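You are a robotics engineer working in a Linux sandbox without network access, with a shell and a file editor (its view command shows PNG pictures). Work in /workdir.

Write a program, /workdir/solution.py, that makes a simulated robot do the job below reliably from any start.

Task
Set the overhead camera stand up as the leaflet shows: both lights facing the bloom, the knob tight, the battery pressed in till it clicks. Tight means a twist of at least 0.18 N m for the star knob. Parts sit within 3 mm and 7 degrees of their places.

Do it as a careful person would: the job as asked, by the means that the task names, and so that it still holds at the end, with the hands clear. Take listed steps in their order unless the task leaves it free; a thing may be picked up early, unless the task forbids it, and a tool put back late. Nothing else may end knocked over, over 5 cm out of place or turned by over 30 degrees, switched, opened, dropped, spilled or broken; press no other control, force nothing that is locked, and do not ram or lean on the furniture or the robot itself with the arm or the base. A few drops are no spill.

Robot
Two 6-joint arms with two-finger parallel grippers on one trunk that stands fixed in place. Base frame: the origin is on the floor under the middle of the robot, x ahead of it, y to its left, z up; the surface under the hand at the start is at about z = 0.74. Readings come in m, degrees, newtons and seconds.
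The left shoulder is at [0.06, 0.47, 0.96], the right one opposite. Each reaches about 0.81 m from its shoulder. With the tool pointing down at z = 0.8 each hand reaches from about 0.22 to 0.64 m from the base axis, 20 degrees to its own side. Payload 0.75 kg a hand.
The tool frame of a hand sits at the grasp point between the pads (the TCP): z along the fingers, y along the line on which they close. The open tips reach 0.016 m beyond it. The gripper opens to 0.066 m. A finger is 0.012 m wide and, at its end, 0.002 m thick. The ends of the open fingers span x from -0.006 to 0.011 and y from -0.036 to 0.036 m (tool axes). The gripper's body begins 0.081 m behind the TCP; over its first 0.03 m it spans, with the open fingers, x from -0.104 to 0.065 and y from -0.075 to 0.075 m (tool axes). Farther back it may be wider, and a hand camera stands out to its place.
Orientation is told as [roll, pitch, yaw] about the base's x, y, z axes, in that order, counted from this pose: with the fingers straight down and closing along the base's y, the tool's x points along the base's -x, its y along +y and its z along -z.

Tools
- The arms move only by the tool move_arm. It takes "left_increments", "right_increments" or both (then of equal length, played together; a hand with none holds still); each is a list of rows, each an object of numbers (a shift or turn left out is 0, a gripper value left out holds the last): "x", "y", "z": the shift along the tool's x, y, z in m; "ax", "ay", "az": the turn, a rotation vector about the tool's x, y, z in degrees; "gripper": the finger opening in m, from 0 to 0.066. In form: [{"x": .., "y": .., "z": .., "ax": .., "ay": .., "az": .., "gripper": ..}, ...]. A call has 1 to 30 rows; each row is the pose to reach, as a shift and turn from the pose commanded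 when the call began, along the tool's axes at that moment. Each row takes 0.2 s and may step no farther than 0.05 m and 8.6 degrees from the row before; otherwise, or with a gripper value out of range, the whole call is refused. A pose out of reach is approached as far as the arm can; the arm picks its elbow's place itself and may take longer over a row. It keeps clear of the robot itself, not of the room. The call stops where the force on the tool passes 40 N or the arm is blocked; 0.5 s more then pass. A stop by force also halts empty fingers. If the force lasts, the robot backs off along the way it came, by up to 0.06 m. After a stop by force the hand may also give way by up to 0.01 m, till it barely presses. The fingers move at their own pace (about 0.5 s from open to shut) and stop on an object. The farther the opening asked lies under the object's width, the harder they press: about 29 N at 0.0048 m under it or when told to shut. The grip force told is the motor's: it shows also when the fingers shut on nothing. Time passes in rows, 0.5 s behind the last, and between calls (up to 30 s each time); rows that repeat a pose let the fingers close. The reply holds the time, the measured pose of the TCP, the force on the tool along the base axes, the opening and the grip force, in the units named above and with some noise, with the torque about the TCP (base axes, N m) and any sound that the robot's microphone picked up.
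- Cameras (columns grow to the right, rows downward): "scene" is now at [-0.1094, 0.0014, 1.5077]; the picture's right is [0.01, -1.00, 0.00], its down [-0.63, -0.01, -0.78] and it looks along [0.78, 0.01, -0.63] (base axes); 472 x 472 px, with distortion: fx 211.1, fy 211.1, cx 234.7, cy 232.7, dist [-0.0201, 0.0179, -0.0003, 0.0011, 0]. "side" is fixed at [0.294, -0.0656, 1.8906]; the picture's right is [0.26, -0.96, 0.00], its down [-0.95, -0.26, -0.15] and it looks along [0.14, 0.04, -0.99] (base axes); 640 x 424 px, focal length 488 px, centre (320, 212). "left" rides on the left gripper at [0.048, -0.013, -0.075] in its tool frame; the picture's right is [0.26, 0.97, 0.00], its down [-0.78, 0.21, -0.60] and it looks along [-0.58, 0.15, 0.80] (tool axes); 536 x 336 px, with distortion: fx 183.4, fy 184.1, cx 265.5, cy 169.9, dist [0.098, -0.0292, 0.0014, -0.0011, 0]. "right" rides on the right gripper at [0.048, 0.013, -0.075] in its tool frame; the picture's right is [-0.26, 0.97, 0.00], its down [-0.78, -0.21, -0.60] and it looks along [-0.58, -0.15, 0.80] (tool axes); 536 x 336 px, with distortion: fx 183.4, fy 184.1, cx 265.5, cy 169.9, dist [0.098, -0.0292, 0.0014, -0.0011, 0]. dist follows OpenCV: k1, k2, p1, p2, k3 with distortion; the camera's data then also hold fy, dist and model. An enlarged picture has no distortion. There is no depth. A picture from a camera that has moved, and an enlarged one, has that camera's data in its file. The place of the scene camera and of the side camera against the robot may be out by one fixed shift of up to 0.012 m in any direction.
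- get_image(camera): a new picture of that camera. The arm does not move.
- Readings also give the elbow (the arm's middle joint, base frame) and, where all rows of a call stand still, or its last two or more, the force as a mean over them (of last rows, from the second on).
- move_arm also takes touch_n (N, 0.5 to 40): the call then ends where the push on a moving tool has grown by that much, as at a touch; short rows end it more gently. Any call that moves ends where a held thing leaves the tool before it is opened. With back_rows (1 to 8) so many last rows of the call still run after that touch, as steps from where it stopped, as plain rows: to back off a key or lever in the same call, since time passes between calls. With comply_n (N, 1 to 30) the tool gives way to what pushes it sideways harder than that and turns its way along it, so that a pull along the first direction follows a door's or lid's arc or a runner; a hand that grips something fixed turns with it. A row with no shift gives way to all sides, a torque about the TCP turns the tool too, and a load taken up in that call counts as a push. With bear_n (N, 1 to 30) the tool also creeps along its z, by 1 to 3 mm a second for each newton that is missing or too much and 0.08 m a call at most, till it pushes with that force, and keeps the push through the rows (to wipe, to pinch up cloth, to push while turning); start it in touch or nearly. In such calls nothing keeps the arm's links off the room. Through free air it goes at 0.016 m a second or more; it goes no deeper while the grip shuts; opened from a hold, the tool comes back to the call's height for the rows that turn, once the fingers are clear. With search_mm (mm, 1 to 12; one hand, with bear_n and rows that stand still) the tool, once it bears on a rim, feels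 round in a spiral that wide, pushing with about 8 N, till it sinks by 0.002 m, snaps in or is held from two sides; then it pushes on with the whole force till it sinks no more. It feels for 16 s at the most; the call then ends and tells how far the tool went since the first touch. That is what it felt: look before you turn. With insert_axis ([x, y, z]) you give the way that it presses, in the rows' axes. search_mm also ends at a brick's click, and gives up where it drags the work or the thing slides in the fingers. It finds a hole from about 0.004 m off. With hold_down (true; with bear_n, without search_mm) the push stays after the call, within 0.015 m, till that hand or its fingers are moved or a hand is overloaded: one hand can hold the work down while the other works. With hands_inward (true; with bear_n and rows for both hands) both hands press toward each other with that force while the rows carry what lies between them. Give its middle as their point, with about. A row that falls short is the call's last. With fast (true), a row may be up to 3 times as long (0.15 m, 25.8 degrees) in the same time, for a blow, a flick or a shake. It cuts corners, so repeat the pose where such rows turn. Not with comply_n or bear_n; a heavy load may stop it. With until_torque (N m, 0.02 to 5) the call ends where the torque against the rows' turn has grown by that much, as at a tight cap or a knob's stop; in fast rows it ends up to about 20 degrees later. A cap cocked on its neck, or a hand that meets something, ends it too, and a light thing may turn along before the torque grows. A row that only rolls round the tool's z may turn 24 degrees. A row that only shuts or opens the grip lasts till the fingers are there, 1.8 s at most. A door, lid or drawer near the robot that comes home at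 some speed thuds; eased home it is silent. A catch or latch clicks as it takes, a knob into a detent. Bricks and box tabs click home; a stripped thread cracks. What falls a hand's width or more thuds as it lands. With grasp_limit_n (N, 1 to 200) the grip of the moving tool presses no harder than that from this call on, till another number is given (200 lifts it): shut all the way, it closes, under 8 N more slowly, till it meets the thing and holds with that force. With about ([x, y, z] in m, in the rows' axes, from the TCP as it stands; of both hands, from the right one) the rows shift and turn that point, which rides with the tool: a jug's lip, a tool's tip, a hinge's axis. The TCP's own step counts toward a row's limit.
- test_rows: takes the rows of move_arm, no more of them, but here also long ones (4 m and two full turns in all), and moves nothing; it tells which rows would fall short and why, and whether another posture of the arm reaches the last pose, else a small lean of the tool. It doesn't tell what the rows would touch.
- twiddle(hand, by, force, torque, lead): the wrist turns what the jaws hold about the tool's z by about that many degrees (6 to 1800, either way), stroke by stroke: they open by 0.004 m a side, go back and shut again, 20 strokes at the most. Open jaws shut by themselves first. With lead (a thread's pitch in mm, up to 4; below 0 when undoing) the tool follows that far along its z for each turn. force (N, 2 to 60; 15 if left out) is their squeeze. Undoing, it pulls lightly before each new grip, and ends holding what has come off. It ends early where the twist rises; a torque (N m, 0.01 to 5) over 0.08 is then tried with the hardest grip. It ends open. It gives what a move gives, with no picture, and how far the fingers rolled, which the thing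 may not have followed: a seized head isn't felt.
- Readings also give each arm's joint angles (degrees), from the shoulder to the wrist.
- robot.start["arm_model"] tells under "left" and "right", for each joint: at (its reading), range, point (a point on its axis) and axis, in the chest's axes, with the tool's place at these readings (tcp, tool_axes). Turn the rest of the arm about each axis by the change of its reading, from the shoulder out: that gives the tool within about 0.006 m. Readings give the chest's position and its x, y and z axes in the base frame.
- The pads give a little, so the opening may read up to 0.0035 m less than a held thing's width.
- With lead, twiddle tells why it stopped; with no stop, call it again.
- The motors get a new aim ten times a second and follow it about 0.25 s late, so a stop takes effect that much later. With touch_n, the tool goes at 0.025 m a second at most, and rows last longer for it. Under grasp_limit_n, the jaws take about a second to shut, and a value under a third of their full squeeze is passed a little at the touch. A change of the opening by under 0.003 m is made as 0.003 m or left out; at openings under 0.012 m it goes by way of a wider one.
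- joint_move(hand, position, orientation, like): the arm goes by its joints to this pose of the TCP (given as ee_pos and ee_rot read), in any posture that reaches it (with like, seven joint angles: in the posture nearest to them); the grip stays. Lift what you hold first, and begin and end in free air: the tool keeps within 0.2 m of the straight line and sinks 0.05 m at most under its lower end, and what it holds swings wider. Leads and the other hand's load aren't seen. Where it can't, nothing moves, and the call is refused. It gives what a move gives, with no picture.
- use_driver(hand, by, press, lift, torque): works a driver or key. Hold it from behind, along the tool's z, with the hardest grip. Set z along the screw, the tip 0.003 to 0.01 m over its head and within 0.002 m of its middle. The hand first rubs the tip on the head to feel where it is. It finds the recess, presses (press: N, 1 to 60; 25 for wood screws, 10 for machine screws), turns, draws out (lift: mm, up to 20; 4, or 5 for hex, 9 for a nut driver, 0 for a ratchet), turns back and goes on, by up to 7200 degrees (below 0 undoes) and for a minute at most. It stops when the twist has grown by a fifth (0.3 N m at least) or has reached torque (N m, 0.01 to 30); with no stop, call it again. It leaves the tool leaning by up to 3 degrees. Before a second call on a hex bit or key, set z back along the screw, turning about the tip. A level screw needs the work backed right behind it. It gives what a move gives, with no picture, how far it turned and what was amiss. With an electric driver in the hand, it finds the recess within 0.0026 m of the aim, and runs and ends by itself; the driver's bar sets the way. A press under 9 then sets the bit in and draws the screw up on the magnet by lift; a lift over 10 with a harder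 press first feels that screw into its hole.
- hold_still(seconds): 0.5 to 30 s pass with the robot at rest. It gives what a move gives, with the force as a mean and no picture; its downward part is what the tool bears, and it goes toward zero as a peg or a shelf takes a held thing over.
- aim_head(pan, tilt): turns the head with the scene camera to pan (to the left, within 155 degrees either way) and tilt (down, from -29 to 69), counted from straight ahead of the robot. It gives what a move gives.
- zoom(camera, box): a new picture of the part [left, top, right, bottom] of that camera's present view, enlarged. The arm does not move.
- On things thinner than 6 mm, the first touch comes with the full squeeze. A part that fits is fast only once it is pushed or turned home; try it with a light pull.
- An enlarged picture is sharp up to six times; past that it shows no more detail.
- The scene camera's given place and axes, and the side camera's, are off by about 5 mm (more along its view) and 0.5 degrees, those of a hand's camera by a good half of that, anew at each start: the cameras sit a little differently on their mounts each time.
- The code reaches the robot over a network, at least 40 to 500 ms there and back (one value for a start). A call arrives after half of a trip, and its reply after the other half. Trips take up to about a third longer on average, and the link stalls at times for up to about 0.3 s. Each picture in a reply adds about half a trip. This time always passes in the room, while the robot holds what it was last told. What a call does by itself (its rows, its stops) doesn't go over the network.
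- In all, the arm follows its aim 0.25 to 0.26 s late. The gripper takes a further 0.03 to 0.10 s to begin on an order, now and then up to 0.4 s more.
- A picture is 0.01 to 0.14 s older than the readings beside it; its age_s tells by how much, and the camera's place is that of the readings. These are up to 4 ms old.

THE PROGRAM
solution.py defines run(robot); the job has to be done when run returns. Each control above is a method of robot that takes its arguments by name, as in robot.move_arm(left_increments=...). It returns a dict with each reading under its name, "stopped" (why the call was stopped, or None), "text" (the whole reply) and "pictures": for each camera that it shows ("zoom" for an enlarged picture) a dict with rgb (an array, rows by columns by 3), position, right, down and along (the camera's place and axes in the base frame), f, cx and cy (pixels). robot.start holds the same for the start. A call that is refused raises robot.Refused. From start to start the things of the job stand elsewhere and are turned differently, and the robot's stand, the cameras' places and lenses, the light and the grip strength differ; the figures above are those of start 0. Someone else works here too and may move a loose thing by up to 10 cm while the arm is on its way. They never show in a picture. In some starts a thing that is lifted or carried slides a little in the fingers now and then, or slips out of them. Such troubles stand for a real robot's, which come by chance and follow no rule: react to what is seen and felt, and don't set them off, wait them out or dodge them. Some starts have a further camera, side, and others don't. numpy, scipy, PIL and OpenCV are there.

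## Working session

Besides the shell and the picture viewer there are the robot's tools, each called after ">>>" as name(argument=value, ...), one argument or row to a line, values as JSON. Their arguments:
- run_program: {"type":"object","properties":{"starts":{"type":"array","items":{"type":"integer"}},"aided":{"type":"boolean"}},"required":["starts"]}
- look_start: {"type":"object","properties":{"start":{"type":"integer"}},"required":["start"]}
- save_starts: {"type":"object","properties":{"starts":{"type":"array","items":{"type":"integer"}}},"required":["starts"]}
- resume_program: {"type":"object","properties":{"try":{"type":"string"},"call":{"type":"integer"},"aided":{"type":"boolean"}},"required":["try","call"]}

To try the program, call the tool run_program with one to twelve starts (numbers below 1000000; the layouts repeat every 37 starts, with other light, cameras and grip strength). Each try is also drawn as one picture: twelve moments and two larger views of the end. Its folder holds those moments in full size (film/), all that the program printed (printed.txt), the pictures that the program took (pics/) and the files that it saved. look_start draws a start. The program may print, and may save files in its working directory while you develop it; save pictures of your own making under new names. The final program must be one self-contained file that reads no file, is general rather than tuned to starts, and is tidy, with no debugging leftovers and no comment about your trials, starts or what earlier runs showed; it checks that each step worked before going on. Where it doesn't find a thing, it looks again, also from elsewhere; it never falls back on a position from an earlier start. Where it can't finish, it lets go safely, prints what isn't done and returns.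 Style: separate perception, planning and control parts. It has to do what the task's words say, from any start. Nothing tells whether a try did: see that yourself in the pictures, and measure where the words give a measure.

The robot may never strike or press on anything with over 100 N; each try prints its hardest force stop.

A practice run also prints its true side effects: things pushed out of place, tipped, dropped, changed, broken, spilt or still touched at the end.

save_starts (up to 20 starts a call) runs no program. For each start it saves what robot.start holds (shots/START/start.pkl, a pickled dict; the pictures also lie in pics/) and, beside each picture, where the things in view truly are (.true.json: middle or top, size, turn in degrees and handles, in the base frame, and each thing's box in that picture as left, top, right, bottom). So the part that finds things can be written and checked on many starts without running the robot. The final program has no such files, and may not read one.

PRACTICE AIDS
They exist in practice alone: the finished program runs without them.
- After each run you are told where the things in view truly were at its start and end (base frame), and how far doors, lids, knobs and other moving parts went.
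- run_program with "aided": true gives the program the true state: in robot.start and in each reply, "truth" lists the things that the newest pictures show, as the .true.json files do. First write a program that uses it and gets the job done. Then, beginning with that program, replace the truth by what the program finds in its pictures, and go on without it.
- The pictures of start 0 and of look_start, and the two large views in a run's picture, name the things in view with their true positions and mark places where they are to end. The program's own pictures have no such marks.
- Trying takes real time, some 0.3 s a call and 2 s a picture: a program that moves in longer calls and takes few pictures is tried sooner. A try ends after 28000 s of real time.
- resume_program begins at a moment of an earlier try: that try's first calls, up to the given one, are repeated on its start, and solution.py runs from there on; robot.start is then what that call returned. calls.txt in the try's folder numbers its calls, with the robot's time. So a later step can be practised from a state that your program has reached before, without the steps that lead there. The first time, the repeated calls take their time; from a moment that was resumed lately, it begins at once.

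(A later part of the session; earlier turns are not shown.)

```bash
cd /workdir; ls; wc -l src/*.py dev/*.py
```

```text
dev
pics
runs
shots
solution.py
src
start0
tab.py
   137 src/a_geometry.py
   237 src/b_shapes.py
   256 src/c_kit.py
   262 src/d_vision.py
   351 src/e_search.py
   197 src/f_arm_model.py
   378 src/g_planning.py
   181 src/h_control.py
   121 src/i_eyes.py
   295 src/j_skills.py
   134 src/k_job.py
    57 dev/collect.py
    34 dev/colstat.py
    12 dev/core.py
     8 dev/data.py
     5 dev/ed.py
   127 dev/exp.py
    73 dev/fitdims.py
    20 dev/fr.py
    29 dev/fr2.py
    17 dev/hid.py
     9 dev/hid2.py
    48 dev/hid3.py
    50 dev/kin.py
     7 dev/mini.py
    22 dev/mont.py
    53 dev/param_models.py
    10 dev/pic.py
    12 dev/rec.py
    19 dev/rect.py
    17 dev/show.py
     5 dev/t_cal0.py
    19 dev/t_cal1.py
    29 dev/t_cal2.py
    15 dev/t_cal3.py
    10 dev/t_dbg.py
    27 dev/t_find.py
    19 dev/t_fing.py
    30 dev/t_knob.py
    18 dev/t_lag.py
    30 dev/t_look.py
    18 dev/t_plan.py
     9 dev/t_route.py
    15 dev/t_slab.py
   118 dev/trial.py
    21 dev/whole.py
  3561 total
```

```bash
cd /workdir; cat src/a_geometry.py src/b_shapes.py src/c_kit.py
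```

```text
"""Sets up the overhead camera stand: finds every part, turns it upright if need be, and fits it in the leaflet's order."""
import copy
import functools
import itertools
from dataclasses import dataclass, field, replace

import cv2
import numpy as np
from scipy import sparse
from scipy.linalg import block_diag
from scipy.sparse.csgraph import dijkstra
from scipy.spatial import ConvexHull, cKDTree
from scipy.spatial.transform import Rotation

# ======================================================================================================================
# Geometry: poses are 4 x 4 matrices, lengths are metres
# ======================================================================================================================

MM = 0.001
DEG = np.pi / 180
TABLE = 0.74
EX, EY, EZ = np.eye(3)
inv = np.linalg.inv
norm = np.linalg.norm


def unit(v):
    return v / np.maximum(norm(v, axis=-1, keepdims=True), 1e-12)


def rot(vector):
    return cv2.Rodrigues(np.asarray(vector, float))[0]


def rotvec(R):
    return Rotation.from_matrix(R[:3, :3]).as_rotvec()


def rx(a):
    c, s = np.cos(a), np.sin(a)
    return np.array([[1, 0, 0], [0, c, -s], [0, s, c]])


def ry(a):
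    c, s = np.cos(a), np.sin(a)
    return np.array([[c, 0, s], [0, 1, 0], [-s, 0, c]])


def rz(a):
    c, s = np.cos(a), np.sin(a)
    return np.array([[c, -s, 0], [s, c, 0], [0, 0, 1]])


def frame(R=None, p=(0, 0, 0)):
    T = np.eye(4)
    if R is not None:
        T[:3, :3] = R
    T[:3, 3] = p
    return T


def frames(rotations, positions):
    T = np.tile(np.eye(4), (len(rotations), 1, 1))
    T[:, :3, :3], T[:, :3, 3] = rotations, positions
    return T


def apply(T, points):
    return points @ T[:3, :3].T + T[:3, 3]


def apply_all(poses, points):
    """The same points under each of many poses."""
    return points @ poses[:, :3, :3].transpose(0, 2, 1) + poses[:, None, :3, 3]


def at(*millimetres, turn=0.0):
    return frame(rz(turn), np.array(millimetres) * MM)


def moved(T, shift):
    T = T.copy()
    T[..., :3, 3] += shift
    return T


def backed(T, distance):
    """T drawn back along its own z."""
    return moved(T, -distance * T[..., :3, 2])


def nudged(T, step):
    """T shifted by step[:3] and turned about its own origin by step[3:], both along the outer axes."""
    return frame(rot(step[3:]) @ T[:3, :3], T[:3, 3] + step[:3])


def offset(A, B):
    """The step that nudges A onto B."""
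    return np.r_[B[:3, 3] - A[:3, 3], rotvec(B[:3, :3] @ A[:3, :3].T)]


def swing(a, b):
    """The least rotation that takes direction a to direction b."""
    axis = np.cross(a, b)
    if norm(axis) < 1e-9 and a @ b < 0:
        return rot(np.pi * unit(np.cross(a, EX if abs(a[0]) < 0.9 else EY)))
    return rot(unit(axis) * np.arctan2(norm(axis), a @ b))


def angle(a, b):
    return np.arctan2(norm(np.cross(a, b)), a @ b)


def heading(T):
    return np.arctan2(T[1, 0] - T[0, 1], T[0, 0] + T[1, 1])


def wrap(a, period=2 * np.pi):
    return (a + period / 2) % period - period / 2


def ramp(value, zero, one):
    return np.clip((value - zero) / (one - zero), 0, 1)


def directions(count):
    """Unit vectors spread evenly over the sphere."""
    z, turn = 1 - (2 * np.arange(count) + 1) / count, np.arange(count) * np.pi * (3 - np.sqrt(5))
    return np.c_[np.sqrt(1 - z * z) * np.cos(turn), np.sqrt(1 - z * z) * np.sin(turn), z]


def thinned(points, spacing):
    return points[np.unique(np.round(points / spacing), axis=0, return_index=True)[1]]


class Setback(Exception):
    """A step went wrong and has to be tried again."""


# ======================================================================================================================
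# Shapes: convex solids and the lines that show on them (built from dimensions in mm)
# ======================================================================================================================

SIGHT_LINES = directions(120)


class Solid:
    """A convex body with one colour."""

    def __init__(self, corners, colour):
        self.corners, self.colour = np.asarray(corners, float), colour
        self.hull = ConvexHull(self.corners)
        planes = self.hull.equations
        self.planes = planes[np.unique(planes.round(6), axis=0, return_index=True)[1]]
        self.middle = (self.corners.min(0) + self.corners.max(0)) / 2
        self.radius = norm(self.corners - self.middle, axis=1).max()

    def distance(self, points):
        """Negative inside; outside, never more than the true distance."""
        return (points @ self.planes[:, :3].T + self.planes[:, 3]).max(-1)

    def hides(self, eye, points, slack):
        """Which of the points cannot be seen from the eye, with the solid shrunk by the slack."""
        at_eye = self.planes[:, :3] @ eye + self.planes[:, 3] + slack
        at_point = points @ self.planes[:, :3].T + self.planes[:, 3] + slack
        rate = at_point - at_eye
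        crossing = -at_eye / np.where(np.abs(rate) < 1e-12, 1e-12, rate)
        enter = np.where(rate < 0, crossing, 0).max(1)
        leave = np.where(rate >= 0, crossing, 1).min(1)
        return np.maximum(enter, 0) < np.minimum(leave, 1)


class Shape:
    """A rigid thing: solids, sharp edges, round flanks whose outline depends on the view, and coloured patches."""

    NEAR = 30 * MM

    def __init__(self, spacing=2.0):
        self.spacing, self.soft = spacing * MM, None
        self.ragged = None      # for a thing of which only the outline is known: how uneven that is, by colour
        self.solids, self.flanks, self.bulges, self.patches = [], [], [], []
        self.edge_points, self.edge_tangents = np.zeros((0, 3)), np.zeros((0, 3))

    def _edge(self, points, tangents):
        self.edge_points = np.vstack([self.edge_points, points])
        self.edge_tangents = np.vstack([self.edge_tangents, np.broadcast_to(tangents, points.shape)])
        return self

    def _fractions(self, length, least):
        count = max(least, int(round(length / self.spacing)))
        return (np.arange(count)[:, None] + 0.5) / count

    def line(self, a, b):
        a, b = np.array(a) * MM, np.array(b) * MM
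        return self._edge(a + self._fractions(norm(b - a), 2) * (b - a), unit(b - a))

    def loop(self, corners):
        for a, b in zip(corners, np.roll(corners, -1, axis=0)):
            self.line(a, b)
        return self

    def rectangle(self, size, z, at=(0, 0)):
        signs = ((1, 1), (-1, 1), (-1, -1), (1, -1))
        return self.loop([(at[0] + i * size[0] / 2, at[1] + j * size[1] / 2, z) for i, j in signs])

    def circle(self, diameter, z, at=(0, 0)):
        a = 2 * np.pi * self._fractions(np.pi * diameter * MM, 12)
        out = np.hstack([np.cos(a), np.sin(a), 0 * a])
        return self._edge((out * diameter / 2 + (*at, z)) * MM, np.cross(EZ, out))

    def prism(self, outline, heights, colour, foot=True):
        low, high = ([(x, y, z) for x, y in outline] for z in heights)
        self.solids.append(Solid(np.array(low + high) * MM, colour))
        for a, b in zip(low, high):
            self.line(a, b)
        return self.loop(high).loop(low) if foot else self.loop(high)

    def lofted(self, sections, colour='dark'):
        """A convex body through rectangular sections, each given as (z, x range, y range)."""
        rings = [[(xs[i], ys[j], z) for i, j in ((0, 0), (0, 1), (1, 1), (1, 0))] for z, xs, ys in sections]
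        self.solids.append(Solid(np.vstack(rings) * MM, colour))
        for ring, following in zip(rings, rings[1:]):
            for a, b in zip(ring, following):
                self.line(a, b)
        return self.loop(rings[0]).loop(rings[-1])

    def box(self, size, heights, colour, at=(0, 0), foot=True):
        signs = ((1, 1), (-1, 1), (-1, -1), (1, -1))
        return self.prism([(at[0] + i * size[0] / 2, at[1] + j * size[1] / 2) for i, j in signs], heights, colour, foot)

    def turned(self, profile, colour, at=(0, 0), rims=(0, -1)):
        """A convex body of revolution about z from (diameter, z) pairs; rims says which of them show as circles."""
        a = np.arange(20) * np.pi / 10
        self.solids.append(Solid([np.array([at[0] + d / 2 * np.cos(t), at[1] + d / 2 * np.sin(t), z]) * MM
                                  for d, z in profile for t in a], colour))
        for (d0, z0), (d1, z1) in zip(profile, profile[1:]):
            self.flanks.append(np.array([*at, d0 / 2, z0, d1 / 2, z1]) * MM)
        for i in rims:
            self.circle(*profile[i], at)
        for trio in zip(profile, profile[1:], profile[2:]):
            self.bulges.append(np.array(trio) * (MM / 2, MM))
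        return self

    def cylinder(self, diameter, heights, colour, at=(0, 0), rims=(0, -1)):
        return self.turned([(diameter, z) for z in heights], colour, at, rims)

    def lobed(self, count, depth, profile, colour, rounding=6):
        """A wavy body about z from (mean radius, z) pairs, the first two of which bound its upright flank."""
        a = np.arange(4 * count) * np.pi / (2 * count)
        out = np.c_[np.cos(a), np.sin(a)]
        rings = [np.c_[out * (radius + depth * np.cos(count * a))[:, None], np.full(len(a), z)] for radius, z in profile]
        self.solids.append(Solid(np.vstack(rings) * MM, colour))
        for lobe in out[::4] * (profile[0][0] + depth - rounding):
            self.flanks.append(np.array([*lobe, rounding, profile[0][1], rounding, profile[1][1]]) * MM)
        for ring in rings:
            self.loop(ring)
        return self

    def soft_box(self, size, heights, radius, colour):
        """A box with rounded edges: only its outline is sharp."""
        half = np.array([size[0] / 2, size[1] / 2, (heights[1] - heights[0]) / 2]) - radius
        middle = np.array([0, 0, np.mean(heights)])
        signs = np.array(list(itertools.product((-1, 1), repeat=3)))
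        bulges = np.vstack([np.eye(3), unit(1 - np.eye(3))])
        self.solids.append(Solid([(middle + s * (half + radius * b)) * MM for s in signs for b in bulges], colour))
        self.soft = (middle * MM, half * MM, radius * MM)
        return self

    def patch(self, low, high, colour):
        """The surface within this box has a colour of its own."""
        self.patches.append((np.array(low) * MM, np.array(high) * MM, colour))
        return self

    def edges(self, eye):
        """Points and directions of all lines that may show from the eye (given in the shape's frame)."""
        points, tangents = [self.edge_points], [self.edge_tangents]
        for x, y, r0, z0, r1, z1 in self.flanks:
            away = np.hypot(eye[0] - x, eye[1] - y)
            cosine = (r0 + (r1 - r0) * (eye[2] - z0) / (z1 - z0)) / max(away, 1e-9)
            for side in (-1, 1) if abs(cosine) < 1 else ():
                a = np.arctan2(eye[1] - y, eye[0] - x) + side * np.arccos(cosine)
                low, high = (np.array([x + r * np.cos(a), y + r * np.sin(a), z]) for r, z in ((r0, z0), (r1, z1)))
                points.append(low + self._fractions(norm(high - low), 1) * (high - low))
                tangents.append(np.broadcast_to(unit(high - low), points[-1].shape))
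        for trio in self.bulges:
            a = 2 * np.pi * self._fractions(2 * np.pi * trio[1, 0], 12)
            out = np.hstack([np.cos(a), np.sin(a), 0 * a])
            ring = out * trio[1, 0] + trio[1, 1] * EZ
            below, above = (((eye - ring) * (out * rise - EZ * widening)).sum(1) > 0 for widening, rise in np.diff(trio, axis=0))
            points.append(ring[below != above])
            tangents.append(np.cross(EZ, out[below != above]))
        if self.soft:
            middle, half, radius = self.soft
            for axis, i, j in itertools.product(range(3), (-1, 1), (-1, 1)):
                along, corner = np.eye(3)[axis], np.roll([0, i, j], axis)
                centre = middle + corner * half
                out = unit(np.cross(along, eye - centre))
                out = out * np.sign(out @ corner)
                if (out * corner).min() >= 0:
                    points.append(centre + radius * out + (2 * self._fractions(2 * half[axis], 2) - 1) * half * along)
                    tangents.append(np.broadcast_to(along, points[-1].shape))
        return np.vstack(points), np.vstack(tangents)

    def hides(self, eye, points, slack=0.15 * MM):
        hidden = np.zeros(len(points), bool)
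        rays = points - eye
        lengths = np.maximum((rays * rays).sum(1), 1e-12)
        for solid in self.solids:
            reach = np.clip(rays @ (solid.middle - eye) / lengths, 0, 1)
            near = ~hidden & (norm(eye + reach[:, None] * rays - solid.middle, axis=1) < solid.radius)
            if near.any():
                hidden[near] = solid.hides(eye, points[near], slack)
        return hidden

    def distance(self, points):
        return np.min([solid.distance(points) for solid in self.solids], axis=0)

    def nearest(self, points):
        """The least distance to any of the points, or NEAR if they are all farther off."""
        points = points[((points > self.low - self.NEAR) & (points < self.high + self.NEAR)).all(1)]
        return min(self.distance(points).min(), self.NEAR) if len(points) else self.NEAR

    def finish(self, samples=500):
        """Spreads sample points, with normals, areas and colours, evenly over the outer surface."""
        self.corners = np.vstack([solid.corners for solid in self.solids])
        cloud = [self.corners, self.edge_points]
        self.corners = self.corners[ConvexHull(self.corners).vertices]
        self.low, self.high = self.corners.min(0), self.corners.max(0)
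        self.middle = (self.low + self.high) / 2
        self.radius = norm(self.corners - self.middle, axis=1).max()
        faces = np.vstack([solid.corners[solid.hull.simplices] for solid in self.solids])
        normals = np.vstack([solid.hull.equations[:, :3] for solid in self.solids])
        colours = np.concatenate([[solid.colour] * len(solid.hull.simplices) for solid in self.solids]).astype(object)
        areas = np.cumsum(norm(np.cross(faces[:, 1] - faces[:, 0], faces[:, 2] - faces[:, 0]), axis=1)) / 2
        index = np.arange(samples) + 0.5
        face = np.searchsorted(areas, index / samples * areas[-1])
        weights = np.outer(index, (0.7548776662, 0.5698402910)) % 1
        weights = np.where(weights.sum(1, keepdims=True) > 1, 1 - weights, weights)
        points = faces[face, 0] + np.einsum('nk,nkd->nd', weights, faces[face, 1:] - faces[face, :1])
        normals, colours = normals[face], colours[face]
        for low, high, colour in self.patches:
            colours[((points >= low - 1e-5) & (points <= high + 1e-5)).all(1)] = colour
        outer = self.distance(points + 0.2 * MM * normals) > 0
        self.skin, self.skin_normals, self.skin_colours = points[outer], normals[outer], colours[outer]
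        self.skin_area = areas[-1] / samples
        self.cloud = thinned(np.vstack(cloud + [self.skin]), 3.5 * MM)
        self.outline = np.vstack([self.corners, self.skin[::8]])
        return self

    def exposure(self):
        """For each of the sight lines, which points of the skin are not covered by another of the solids."""
        lifted = self.skin + 0.3 * MM * self.skin_normals
        return np.array([~self.hides(self.middle + line, lifted) | (self.skin_normals @ line < 0.1) for line in SIGHT_LINES])


def hidden_by(bodies, eye, points):
    """Which of the points are covered by one of the (shape, pose) pairs."""
    hidden = np.zeros(len(points), bool)
    for shape, pose in bodies:
        back = inv(pose)
        hidden[~hidden] = shape.hides(apply(back, eye), apply(back, points[~hidden]))
    return hidden


def clearance(bodies, obstacles):
    """The least gap between two lists of (shape, pose) pairs, up to Shape.NEAR; negative where they overlap."""
    least = Shape.NEAR
    for (a, pose_a), (b, pose_b) in itertools.product(bodies, obstacles):
        middle = (apply(pose_a, a.middle) - pose_b[:3, 3]) @ pose_b[:3, :3]
        if norm(middle - np.clip(middle, b.low, b.high)) < a.radius + least:
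            between = inv(pose_b) @ pose_a
            least = min(least, b.nearest(apply(between, a.cloud)), a.nearest(apply(inv(between), b.cloud)))
    return least


# ======================================================================================================================
# The kit: each part's shape, where it can be gripped, and where the leaflet puts it (dimensions in mm)
# ======================================================================================================================

@dataclass
class Pinch:
    """A place for the fingertips: its middle, the line on which they close, the width there, and how far past it they go."""
    point: tuple
    axis: np.ndarray
    width: float
    cost: float = 0.0
    depths: tuple = (6, 1.5)


@dataclass(eq=False)
class Kind:
    """What is known of a sort of part. Its z runs up from its foot as it sits in the finished stand."""
    shape: Shape
    folds: int = 1              # turns about z that leave it the same; 0 for a round part
    rests: tuple = ()           # which of its directions point up as it lies steadily
    pinches: tuple = ()         # one of each set that looks alike
    foot: tuple = (0, 0, 0)     # the point at which it first meets the stand
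    entry: float = 0.0          # how far above its place it is then
    squeeze: float = 200        # newtons
    push: float = 5             # newtons that ease it in
    reversible: bool = False    # either end may be up
    screwed: bool = False
    clicks: bool = False

    def twins(self, steps=12):
        """The changes of pose that make no difference."""
        count = self.folds or steps
        turns = [frame(rz(2 * np.pi * i / count)) for i in range(count)]
        flip = frame(rx(np.pi), self.shape.high[2] * EZ)
        return np.array(turns + [flip @ turn for turn in turns if self.reversible])

    def lies(self):
        """All directions that may point up, steadily or not, leaving out those that look alike."""
        lies, twins = [], self.twins()[:, :3, :3]
        for up in (*self.rests, EZ, -EZ, EY, -EY, EX, -EX):
            if all((twins @ up @ other).max() < 0.95 for other in lies):
                lies.append(up)
        return lies

    def like(self, pose, other):
        """The twin of the pose that is turned most like the other pose."""
        twins = pose @ self.twins(1)
        if not self.folds:
            twins = np.array([twin @ frame(rz(heading(inv(twin) @ other))) for twin in twins])
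        return twins[np.einsum('nij,ij->n', twins[:, :3, :3], other[:3, :3]).argmax()]

    def levelled(self, pose):
        """The same pose, but for a round part with its x level."""
        return pose if self.folds else pose @ frame(rz(np.arctan2(-pose[2, 0], pose[2, 1])))

    def gap(self, pose, other):
        """How far apart the part's middles are at two poses, and how far it is turned between them."""
        pose = self.like(pose, other)
        return norm(apply(pose, self.shape.middle) - apply(other, self.shape.middle)), norm(offset(pose, other)[3:])

    def same(self, pose, other, shift, turn):
        return bool(np.all(np.less(self.gap(pose, other), (shift, turn))))


def with_sockets(shape):
    shape.spacing = 2 * MM
    shape.box((35, 35), (10, 45), 'dark', (0, 65), foot=False).rectangle((21, 21), 45, (0, 65))
    for x in (-96, 96):
        shape.box((23, 31), (10, 26), 'dark', (x, -40), foot=False).rectangle((5, 13), 26, (x, -40))
    return shape.cylinder(6, (10, 16), 'steel', (0, -40), rims=(1,))


def base_kind():
    shape = with_sockets(Shape(4).box((250, 190), (0, 10), 'plate', foot=False))
    pinches = [Pinch((0, 65, 29), axis, 35, depths=(8,)) for axis in (EX, EY)]
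    pinches += [Pinch((x, -40, 20), axis, width, 2, (4,)) for x in (-96, 96) for axis, width in ((EX, 23), (EY, 31))]
    return Kind(shape.finish(900), pinches=pinches)


def parts_board_kind():
    shape = Shape(5).box((240, 280), (0, 18), 'board', foot=False)
    shape.spacing = 2.5 * MM
    shape.box((31, 31), (18, 48), 'board', (40, 80), foot=False)
    for place in ((75, -25), (-5, -20)):
        shape.cylinder(5, (18, 26), 'board', place, rims=(1,))
    return Kind(shape.finish(900))


def gear_board_kind():
    shape = Shape(5).box((230, 260), (0, 18), 'board', foot=False)
    shape.spacing = 2.5 * MM
    shape.box((39, 25), (18, 26), 'board', (25, 0), foot=False).circle(26, 18, (-55, -65)).circle(8, 18, (70, -75))
    return Kind(shape.rectangle((5, 13), 18, (-60, 70)).rectangle((5, 13), 18, (60, 70)).finish(900))


def plinth_kind():
    shape = Shape(2.5).cylinder(56, (0, 20), 'white').circle(5, 20).circle(7, 0)
    pinches = [Pinch((0, 0, 11), EX, 56), Pinch((14, 0, 10), EZ, 20, 0.5)]
    return Kind(shape.finish(), 0, (EZ, -EZ, EY), pinches, entry=6 * MM)


def bloom_kind():
    shape = Shape(0.8).turned([(1, 0), (2.8, 0.1), (4, 1.5), (4, 13)], 'stalk', rims=()).turned([(10, 13), (15, 18)], 'stalk', rims=())
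    shape.spacing, shape.ragged = 2 * MM, {'stalk': 0, 'petal': 1.5 * MM}
    shape.turned([(16, 18), (32, 22), (41, 29), (46.5, 40), (26, 47)], 'petal', rims=())
    rests = (-EZ, unit(np.array([0, 1, 0.8])))
    return Kind(shape.finish(), 0, rests, [Pinch((0, 0, 36), EX, 44)], entry=13 * MM, squeeze=10, push=1.5)


def light_kind():
    shape = Shape(1.5).box((4, 12), (0, 14), 'steel').box((14, 20), (14, 18), 'dark')
    shape.cylinder(8, (18, 54), 'steel', rims=()).soft_box((16, 46), (54, 94), 3, 'dark')
    shape.loop([(8, -20.3, 56.8), (8, 20.3, 56.8), (8, 20.3, 91.2), (8, -20.3, 91.2)])
    shape.patch((7.9, -20.3, 56.8), (8, 20.3, 91.2), 'led')
    pinches = [Pinch((0, 0, z), axis, width, cost) for z, cost in ((66, 0), (80, 0.2)) for axis, width in ((EX, 16), (EY, 46))]
    return Kind(shape.finish(), 1, (EX, -EX, -EZ), pinches + [Pinch((0, 0, 34), axis, 8, 0.8) for axis in (EX, EY)], entry=14 * MM)


def column_kind():
    shape = Shape(3).box((20, 20), (0, 150), 'mirror')
    shape.spacing = 1.5 * MM
    shape.box((12, 12), (150, 161), 'steel', foot=False).cylinder(6, (161, 175), 'steel', rims=(1,))
    pinches = [Pinch((0, 0, z), EX, 20, cost, (6,)) for z, cost in ((60, 0), (80, 0.4), (115, 1.5))]
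    return Kind(shape.finish(), 4, (EX,), pinches, entry=35 * MM)


def boom_kind():
    shape = Shape(3).box((48, 205), (0, 12), 'blue')
    shape.spacing = 2 * MM
    for y in (-98.3, -56.7):
        shape.box((48, 4), (12, 18), 'blue', (0, y), foot=False)
    for z in (0, 12):
        shape.circle(25, z, (0, -77.5)).rectangle((13, 13), z, (0, 27.5))
    shape.circle(7, 12, (0, -24.5)).cylinder(7, (12, 28), 'steel', (0, 83.5), rims=(1,))
    pinches = [Pinch((0, y, 7), EX, 48, abs(y - 18) / 25, (5, 2)) for y in (18, 5, -12, 38)]
    return Kind(shape.finish(700), 1, (EZ,), pinches, (0, 27.5 * MM, 0), entry=11 * MM)


def knob_kind():
    shape = Shape(1.5).cylinder(24, (0, 12), 'red', rims=(0,)).lobed(6, 0.8, ((15.65, 13), (15.65, 24), (14.05, 27)), 'red')
    pinches = [Pinch((0, 0, 19), EY, 30.5, depths=(4, 0)), Pinch((0, 0, 19), EX, 32.5, 0.6, (4, 0)), Pinch((0, 0, 6), EX, 24, 0.5)]
    return Kind(shape.finish(), 6, (EZ, -EZ, EY), pinches, entry=13 * MM, screwed=True)


def weight_kind():
    shape = Shape(2).cylinder(36.5, (0, 20), 'brass').circle(8, 0).circle(8, 20)
    pinches = [Pinch((0, 0, 10), EX, 36.5, depths=(5, 1.5)), Pinch((0, 10, 10), EZ, 20, 0.5)]
    return Kind(shape.finish(), 0, (EZ,), pinches, entry=16 * MM, reversible=True)


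def camera_kind():
    shape = Shape(2).box((52, 36), (14, 46), 'white').cylinder(24, (0, 14), 'dark').rectangle((29, 15), 46)
    shape.loop([(-20.2, -18, 18), (20.2, -18, 18), (20.2, -18, 42), (-20.2, -18, 42)])
    shape.patch((-20.2, -18, 18), (20.2, -17.9, 42), 'dark').patch((-14.5, -7.5, 45.9), (14.5, 7.5, 46), 'hollow')
    pinches = [Pinch((0, 0, z), axis, width, cost) for z, cost in ((30, 0), (37, 0.2)) for axis, width in ((EX, 52), (EY, 36))]
    return Kind(shape.finish(), 1, (EZ, -EZ, EX, -EX, EY, -EY), pinches, entry=14 * MM)


def battery_kind():
    shape = Shape(1.5).box((28, 14), (0, 25), 'teal').box((28, 14), (25, 31), 'dark', foot=False)
    pinches = [Pinch((0, 0, z), axis, width, cost) for z, cost in ((25, 0), (18, 0)) for axis, width in ((EX, 28), (EY, 14))]
    return Kind(shape.finish(), 2, (EZ, -EZ, EX, EY), pinches, entry=16 * MM, clicks=True)


def microphone_kind():
    shape = Shape(1.5).turned([(4, 0), (6, 2), (6, 10)], 'steel', rims=(0,)).cylinder(14, (10, 32), 'dark', rims=(0,))
    shape.turned([(18, 32), (21, 34), (21, 53), (17, 57), (8, 60)], 'dark')
    return Kind(shape.finish(), 0, (EY,), [Pinch((0, 0, 21), EX, 14, 0.2), Pinch((0, 0, 42), EX, 21)], entry=10 * MM)


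KINDS = {'base': base_kind(), 'parts board': parts_board_kind(), 'gear board': gear_board_kind(),
         'plinth': plinth_kind(), 'bloom': bloom_kind(), 'light': light_kind(), 'column': column_kind(),
         'boom': boom_kind(), 'knob': knob_kind(), 'counterweight': weight_kind(), 'camera': camera_kind(),
         'battery': battery_kind(), 'microphone': microphone_kind()}
SLABS = ('base', 'parts board', 'gear board')
BOARDS, BOARD_HEIGHT = SLABS[1:], 18 * MM
SOCKETS = with_sockets(Shape()).finish(200)

# The leaflet's steps in order: the part, what it goes on, and its place there. The lights' faces are on their +x.
LEAFLET = (('plinth', 'base', at(0, -40, 10)),
           ('bloom', 'plinth', at(0, 0, 7)),
           ('light', 'base', at(96, -40, 12, turn=np.pi)),
           ('light', 'base', at(-96, -40, 12)),
           ('column', 'base', at(0, 65, 10)),
           ('boom', 'column', at(0, -27.5, 150)),
           ('knob', 'column', at(0, 0, 162)),
           ('counterweight', 'boom', at(0, 83.5, 12)),
           ('camera', 'boom', at(0, -77.5, -2)),
           ('battery', 'camera', at(0, 0, 30)),
           ('microphone', 'boom', at(0, -24.5, 2)))

# The holders on the boards, in which parts may stand.
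HOLDERS = {'plinth': [('parts board', at(75, -100, 18))],
           'bloom': [('parts board', at(-10, -100, 5))],
           'column': [('parts board', at(40, 80, 18))],
           'counterweight': [('parts board', at(75, -25, 18))],
           'knob': [('parts board', at(-5, -20, 18))],
           'light': [('gear board', at(x, 70, 4, turn=turn)) for x in (-60, 60) for turn in (0, np.pi)],
           'camera': [('gear board', at(-55, -65, 4, turn=turn)) for turn in np.arange(12) * np.pi / 6],
           'battery': [('gear board', at(25, 0, 18))],
           'microphone': [('gear board', at(70, -75, 8))]}


@dataclass(eq=False)
class Thing:
    name: str
    pose: np.ndarray = None     # None while it is not known where it is
    parent: 'Thing' = None      # what it sits on, once it is fitted
    examined: bool = False      # whether its pose comes from a close look
    mirages: tuple = ()         # places where it seemed to be but was not

    @property
    def kind(self):
        return KINDS[self.name]

    @property
    def shape(self):
        return self.kind.shape

    @property
    def middle(self):
        return apply(self.pose, self.shape.middle)


@dataclass(eq=False)
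class Step:
    """One of the leaflet's steps."""
    name: str
    parent: Thing
    place: np.ndarray
    part: Thing = None          # the part that has been fitted
    done: bool = False

    @property
    def kind(self):
        return KINDS[self.name]

    @property
    def target(self):
        return self.parent.pose @ self.place

    def miss(self, pose):
        """Where the foot of the part at this pose is from its place, along the axes of that."""
        foot = np.array(self.kind.foot, float)
        return (apply(pose, foot) - apply(self.kind.like(self.target, pose), foot)) @ self.target[:3, :3]

    def assign(self, part):
        """Notes that a part is on, or with None, that it is off again."""
        if self.part:
            self.part.parent, self.part.examined, self.done = None, False, False
        self.part = part
        if part:
            part.parent = self.parent
```

```bash
cd /workdir; cat src/d_vision.py
```

```text
# ======================================================================================================================
# Perception: fitting shapes to the edges in pictures
# ======================================================================================================================

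class Palette:
    """Tells the kit's colours apart by redness, blueness and brightness: logarithms, counted from the table's wood."""

    USUAL_WOOD = np.array([0.17, -0.35, 4.9], np.float32)
    SOFTNESS = (0.06, 0.06, 0.2)
    RANGES = {'wood': ((-0.12, 0.2), (-0.22, 0.16), (-1.2, 0.8)),
              'plate': ((-0.33, -0.07), (0.2, 0.48), (-0.8, 1.0)),
              'white': ((-0.33, -0.04), (0.16, 0.48), (-0.65, 1.5)),
              'hollow': ((-0.33, -0.02), (0.12, 0.48), (-3, 0.1)),
              'steel': ((-0.33, 0.0), (0.12, 0.5), (-1.0, 1.5)),
              'dark': ((-0.36, 0.12), (0.05, 0.5), (-5, -0.45)),
              'blue': ((-3, -0.33), (0.42, 3), (-3, 1.5)),
              'teal': ((-3, -0.4), (-0.3, 0.38), (-3, 1.5)),
              'red': ((0.55, 3), (-0.32, 0.6), (-4, 1.5)),
              'petal': ((0.5, 3), (-3, -0.14), (-4, 1.5)),
              'stalk': ((-3, -0.35), (-3, -0.1), (-4, 1.5)),
              'brass': ((-0.2, 0.58), (-3, -0.42), (-2, 1.5)),
              'led': ((-0.25, 0.3), (-3, -0.12), (-1.0, 1.5))}

    def __init__(self, rgb):
        red, green, blue = cv2.split(np.log(cv2.GaussianBlur(rgb.astype(np.float32), (0, 0), 1) + 8))
        tones = np.dstack([red - green, blue - green, green])
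        sample = tones[::5, ::5].reshape(-1, 3)
        wooden = sample[(np.abs(sample - self.USUAL_WOOD) < (0.15, 0.2, 1.0)).all(1)]
        self.tones = tones - np.median(np.vstack([wooden, np.tile(self.USUAL_WOOD, (200, 1))]), axis=0)
        self.layers = {}

    def __getitem__(self, colour):
        """How much each pixel looks like that colour, from 0 to 1."""
        if colour not in self.layers:
            layer = np.ones(self.tones.shape[:2], np.float32)
            for tone, (low, high), soft in zip(cv2.split(self.tones), self.RANGES[colour], self.SOFTNESS):
                layer *= ramp(np.minimum(tone - low, high - tone), -soft, soft)
            self.layers[colour] = np.maximum(layer, 0.8 * self['red']) if colour == 'petal' else layer
        return self.layers[colour]


class View:
    """An undistorted picture and the pose of the camera that took it."""

    def __init__(self, rgb, f, cx, cy, pose):
        self.rgb, self.f, self.centre, self.pose = rgb, f, np.array([cx, cy]) - 0.5, pose
        self.size = np.array(rgb.shape[1::-1])
        self.smooth = cv2.GaussianBlur(np.sqrt(rgb.astype(np.float32) + 12) * 16, (0, 0), 0.8)
        self.blockers = []      # (shape, pose) pairs, in the camera's frame, of the robot's parts that are in view
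        self.doubt = 1.0        # how far its pose may be off, in multiples of the usual

    @classmethod
    def of(cls, picture):
        axes = np.stack([picture['right'], picture['down'], picture['along']], 1)
        pose = frame(Rotation.from_matrix(axes).as_matrix(), picture['position'])
        return cls(picture['rgb'], picture['f'], picture['cx'], picture['cy'], pose)

    @property
    def eye(self):
        return self.pose[:3, 3]

    def palette(self):
        return Palette(self.rgb)

    def local(self, points):
        return (points - self.eye) @ self.pose[:3, :3]

    def project(self, points):
        p = self.local(points)
        return self.centre + self.f * p[..., :2] / np.maximum(p[..., 2:], 1e-3)

    def ray(self, pixels):
        flat = (np.asarray(pixels, float) - self.centre) / self.f
        return np.concatenate([flat, np.ones_like(flat[..., :1])], -1) @ self.pose[:3, :3].T

    def on_level(self, pixels, z):
        ray = self.ray(pixels)
        return self.eye + ray * ((z - self.eye[2]) / np.minimum(ray[..., 2], -1e-6))[..., None]

    def inside(self, pixels, margin=0):
        return ((pixels >= margin) & (pixels <= self.size - 1 - margin)).all(-1)

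    def hidden(self, points, others):
        """Which points are covered by the (shape, pose) pairs in others or by what rides with the camera."""
        return hidden_by(self._with_blockers(others), self.eye, points)

    def silhouette(self, others):
        """Which pixels show one of the (shape, pose) pairs or what rides with the camera."""
        mask = np.zeros(self.rgb.shape[:2], np.uint8)
        for shape, pose in self._with_blockers(others):
            for solid in shape.solids:
                corners = apply(pose, solid.corners)
                corners = corners[self.local(corners)[:, 2] > 0.01]
                if len(corners) > 2:
                    cv2.fillConvexPoly(mask, cv2.convexHull(self.project(corners).round().astype(np.int32)), 1)
        return mask > 0

    def _with_blockers(self, others):
        return list(others) + [(shape, self.pose @ pose) for shape, pose in self.blockers]


def mosaic(tiles):
    """One view out of enlargements that were taken from the same place."""
    f = tiles[0].f
    corners = np.array([(corner - tile.centre) * f / tile.f for tile in tiles for corner in (0, tile.size - 1)])
    centre, size = -corners.min(0), np.ptp(corners, axis=0).astype(int)
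    total = np.zeros((size[1], size[0], 4), np.float32)
    for tile in tiles:
        scale = f / tile.f
        weight = np.outer(*(np.bartlett(n + 2)[1:-1] ** 2 for n in tile.size[::-1]))[..., None]
        layers = np.dstack([tile.rgb * weight, weight]).astype(np.float32)
        total += cv2.warpAffine(layers, np.c_[scale * np.eye(2), centre - scale * tile.centre], tuple(size.tolist()))
    rgb = total[..., :3] / np.maximum(total[..., 3:], 1e-20)
    return View(rgb.round().astype(np.uint8), f, *(centre + 0.5), tiles[0].pose)


class EdgeMatch:
    """The visible edges of a shape in one view, each with the steps in colour found across it within some reach."""

    def __init__(self, view, shape, pose, others, reach):
        self.view = view
        points, tangents = shape.edges(apply(inv(pose), view.eye))
        world = apply(pose, points)
        pixels = view.project(world)
        along = view.project(world + tangents @ pose[:3, :3].T * 1e-4) - pixels
        depth = view.local(world)[:, 2]
        keep = view.inside(pixels, 3) & (depth > 0.02) & (norm(along, axis=1) * depth > 0.25e-4 * view.f)
        keep[keep] = ~view.hidden(world[keep], [(shape, pose)] + list(others))
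        self.points, self.pixels, along = points[keep], pixels[keep], unit(along[keep])
        self.across = along @ [[0, 1], [-1, 0]]
        self.steps, self.strengths = np.zeros((2, len(self.points), 1))
        self.leeway = np.zeros(len(self.points))
        if len(self.points) and shape.ragged:
            solids = [shape.solids[i] for i in np.argmin([solid.distance(self.points) for solid in shape.solids], axis=0)]
            inward = view.project(apply(pose, np.array([solid.middle for solid in solids]))) - self.pixels
            self.across *= np.where((inward * self.across).sum(1, keepdims=True) < 0, -1, 1)
            self.leeway = np.array([shape.ragged[solid.colour] for solid in solids]) * view.f / depth[keep]
            stencil = cv2.GaussianBlur(np.max([view.palette[colour] for colour in shape.ragged], axis=0), (0, 0), 0.8)
            self._choose(30 * np.maximum(self._changes(stencil, along, reach + 2.5 * self.leeway.max()), 0))
        elif len(self.points):
            change = self._changes(view.smooth, along, reach)
            grey = change.mean(2)
            self._choose(np.sqrt(grey ** 2 + 3 * ((change - grey[..., None]) ** 2).sum(2)))

    def _changes(self, image, along, reach):
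        """How the image changes, pixel by pixel, across each edge point."""
        places, profile = np.arange(-np.ceil(reach) - 2, np.ceil(reach) + 3), 0
        for side in (-2, 0, 2):
            grid = (self.pixels + side * along)[:, None] + places[:, None] * self.across[:, None]
            profile = profile + cv2.remap(image, grid.astype(np.float32), None, cv2.INTER_LINEAR, borderMode=cv2.BORDER_REPLICATE) / 3
        return (profile[:, 2:] - profile[:, :-2]) / 2

    def _choose(self, slope, candidates=4):
        left, mid, right = slope[:, :-2], slope[:, 1:-1], slope[:, 2:]
        peaks = np.where((mid > left) & (mid >= right), mid, 0)
        fine = np.arange(mid.shape[1]) - mid.shape[1] // 2 + np.clip((right - left) / (2 * np.maximum(2 * mid - left - right, 1e-6)), -0.5, 0.5)
        best = np.argsort(-peaks, axis=1)[:, :candidates]
        self.steps = np.take_along_axis(fine, best, 1)
        self.strengths = np.clip((np.take_along_axis(peaks, best, 1) - 1.2) / 5, 0, 1)

    def residuals(self, pose, width):
        """Distances in pixels to the likeliest step for each edge point, and how far each is to be trusted."""
        now = ((self.view.project(apply(pose, self.points)) - self.pixels) * self.across).sum(1)
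        errors = self.steps - now[:, None]
        trust = self.strengths * np.exp(-0.5 * (errors / (width + self.leeway[:, None])) ** 2)
        best = trust.argmax(1)[:, None]
        return np.take_along_axis(errors, best, 1)[:, 0], np.take_along_axis(trust, best, 1)[:, 0]

    def jacobian(self, pose, pivot):
        """How the edge points move across their edges as the shape is shifted, and turned about the pivot."""
        world = apply(pose, self.points)
        p = self.view.local(world)
        gradient = np.c_[self.across, -(self.across * p[:, :2]).sum(1) / p[:, 2]] * self.view.f / p[:, 2:]
        gradient = gradient @ self.view.pose[:3, :3].T
        return np.c_[gradient, np.cross(world - pivot, gradient)]


def spread(shift, turn):
    """The information matrix of a pose known to within these standard deviations."""
    return np.diag(1 / np.r_[np.broadcast_to(shift, 3), np.broadcast_to(turn, 3)] ** 2)


def shifted_to(information, lever):
    """The information on a pose, restated for turns about a point that lies off the old pivot by minus the lever."""
    change = np.eye(6)
    change[:3, 3:] = np.cross(lever, np.eye(3))
    return change.T @ information @ change


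@dataclass
class Fit:
    """A shape at a pose. Before fitting, information tells how well that is known; after it, what the edges told."""
    shape: Shape
    pose: np.ndarray
    information: np.ndarray = field(default_factory=lambda: spread(20 * MM, 20 * DEG))
    support: float = 0.0        # the share of its visible edges that were found
    count: int = 0


def guess(thing, shift, turn, about=None, axes=np.eye(3)):
    """A thing at its present pose, which may be off by so much along the axes and about a point, by default its middle."""
    change = block_diag(axes, axes)
    lever = (thing.middle if about is None else about) - thing.pose[:3, 3]
    return Fit(thing.shape, thing.pose, shifted_to(change @ spread(shift, turn) @ change.T, lever))


def fit_edges(views, guesses, others=(), widths=(6, 3, 1.5), focus=None):
    """Pulls shapes onto the edges in the views, each of which may shift by its doubt; edges near a focus count most."""
    views, poses, count = [copy.copy(view) for view in views], [entry.pose for entry in guesses], len(guesses)
    pivot = apply(poses[0], guesses[0].shape.middle) if focus is None else focus
    priors = [entry.information for entry in guesses]
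    priors += [spread(1.2 * MM, 0.3 * DEG) / (view.doubt ** 2 + 1e-6) for view in views]
    prior, drift = block_diag(*priors), np.zeros((len(priors), 6))
    for width in widths:
        bodies = [(entry.shape, pose) for entry, pose in zip(guesses, poses)]
        matches = [(i, count + j, EdgeMatch(view, *body, bodies[:i] + bodies[i + 1:] + list(others), 2.5 * width))
                   for i, body in enumerate(bodies) for j, view in enumerate(views)]
        matches = [entry for entry in matches if len(entry[2].points)]
        for _ in range(4):
            information, pull, trusts = np.zeros_like(prior), -prior @ drift.ravel(), [[] for _ in guesses]
            for i, j, match in matches:
                errors, trust = match.residuals(poses[i], width)
                trusts[i].extend(trust)
                if focus is not None:
                    trust = trust / (1 + (norm(apply(poses[i], match.points) - focus, axis=1) / 0.04) ** 2)
                J = np.hstack([match.jacobian(poses[i], poses[i][:3, 3]), -match.jacobian(poses[i], pivot)])
                weighted, index = J.T * trust / (1 + width + 2 * match.leeway) ** 2, np.r_[6 * i:6 * i + 6, 6 * j:6 * j + 6]
                information[np.ix_(index, index)] += weighted @ J
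                pull[index] += weighted @ errors
            steps = np.linalg.solve(information + prior, pull).reshape(-1, 6)
            drift += steps
            poses = [nudged(pose, step) for pose, step in zip(poses, steps)]
            for view, step in zip(views, steps[count:]):
                view.pose = frame(rot(step[3:]), pivot + step[:3]) @ moved(view.pose, -pivot)
    return [Fit(entry.shape, pose, information[6 * i:6 * i + 6, 6 * i:6 * i + 6], sum(trust) / max(len(trust), 1), len(trust))
            for i, (entry, pose, trust) in enumerate(zip(guesses, poses, trusts))]


def caught(view, shape, pose, reach=9 * DEG):
    """The view, turned about its eye so that a shape falls on the strongest edges within reach of where it should be."""
    slopes = [cv2.Sobel(view.smooth, -1, *axis) / 8 for axis in ((1, 0), (0, 1))]
    layers = np.array([cv2.GaussianBlur(np.minimum(norm(slopes[0] * np.cos(a) + slopes[1] * np.sin(a), axis=2), 10)
                                        .astype(np.float32), (0, 0), 2) for a in np.arange(8) * np.pi / 8])
    layers = np.pad(layers - layers.mean(0), ((0, 0), (1, 1), (1, 1)))
    steps = np.arange(-reach * view.f, reach * view.f, 3)
    shifts, found = np.array(list(itertools.product(steps, steps))), []
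    for roll in np.arange(-6, 7, 2) * DEG:
        trial = copy.copy(view)
        trial.pose = frame(rot(roll * unit(pose[:3, 3] - view.eye)) @ view.pose[:3, :3], view.eye)
        match = EdgeMatch(trial, shape, pose, (), 1)
        if len(match.points):
            layer = np.round(np.arctan2(match.across[:, 1], match.across[:, 0]) * 8 / np.pi).astype(int) % 8
            pixels = np.clip(match.pixels + shifts[:, None] + 1.5, 0, view.size + 1).astype(int)
            scores = layers[layer, pixels[..., 1], pixels[..., 0]].mean(1)
            middle = match.pixels.mean(0)
            turn = swing(trial.ray(middle + shifts[scores.argmax()]), trial.ray(middle))
            trial.pose = frame(turn @ trial.pose[:3, :3], view.eye)
            found.append((scores.max(), trial))
    return max(found, key=lambda entry: entry[0], default=(0, view))[1]
```

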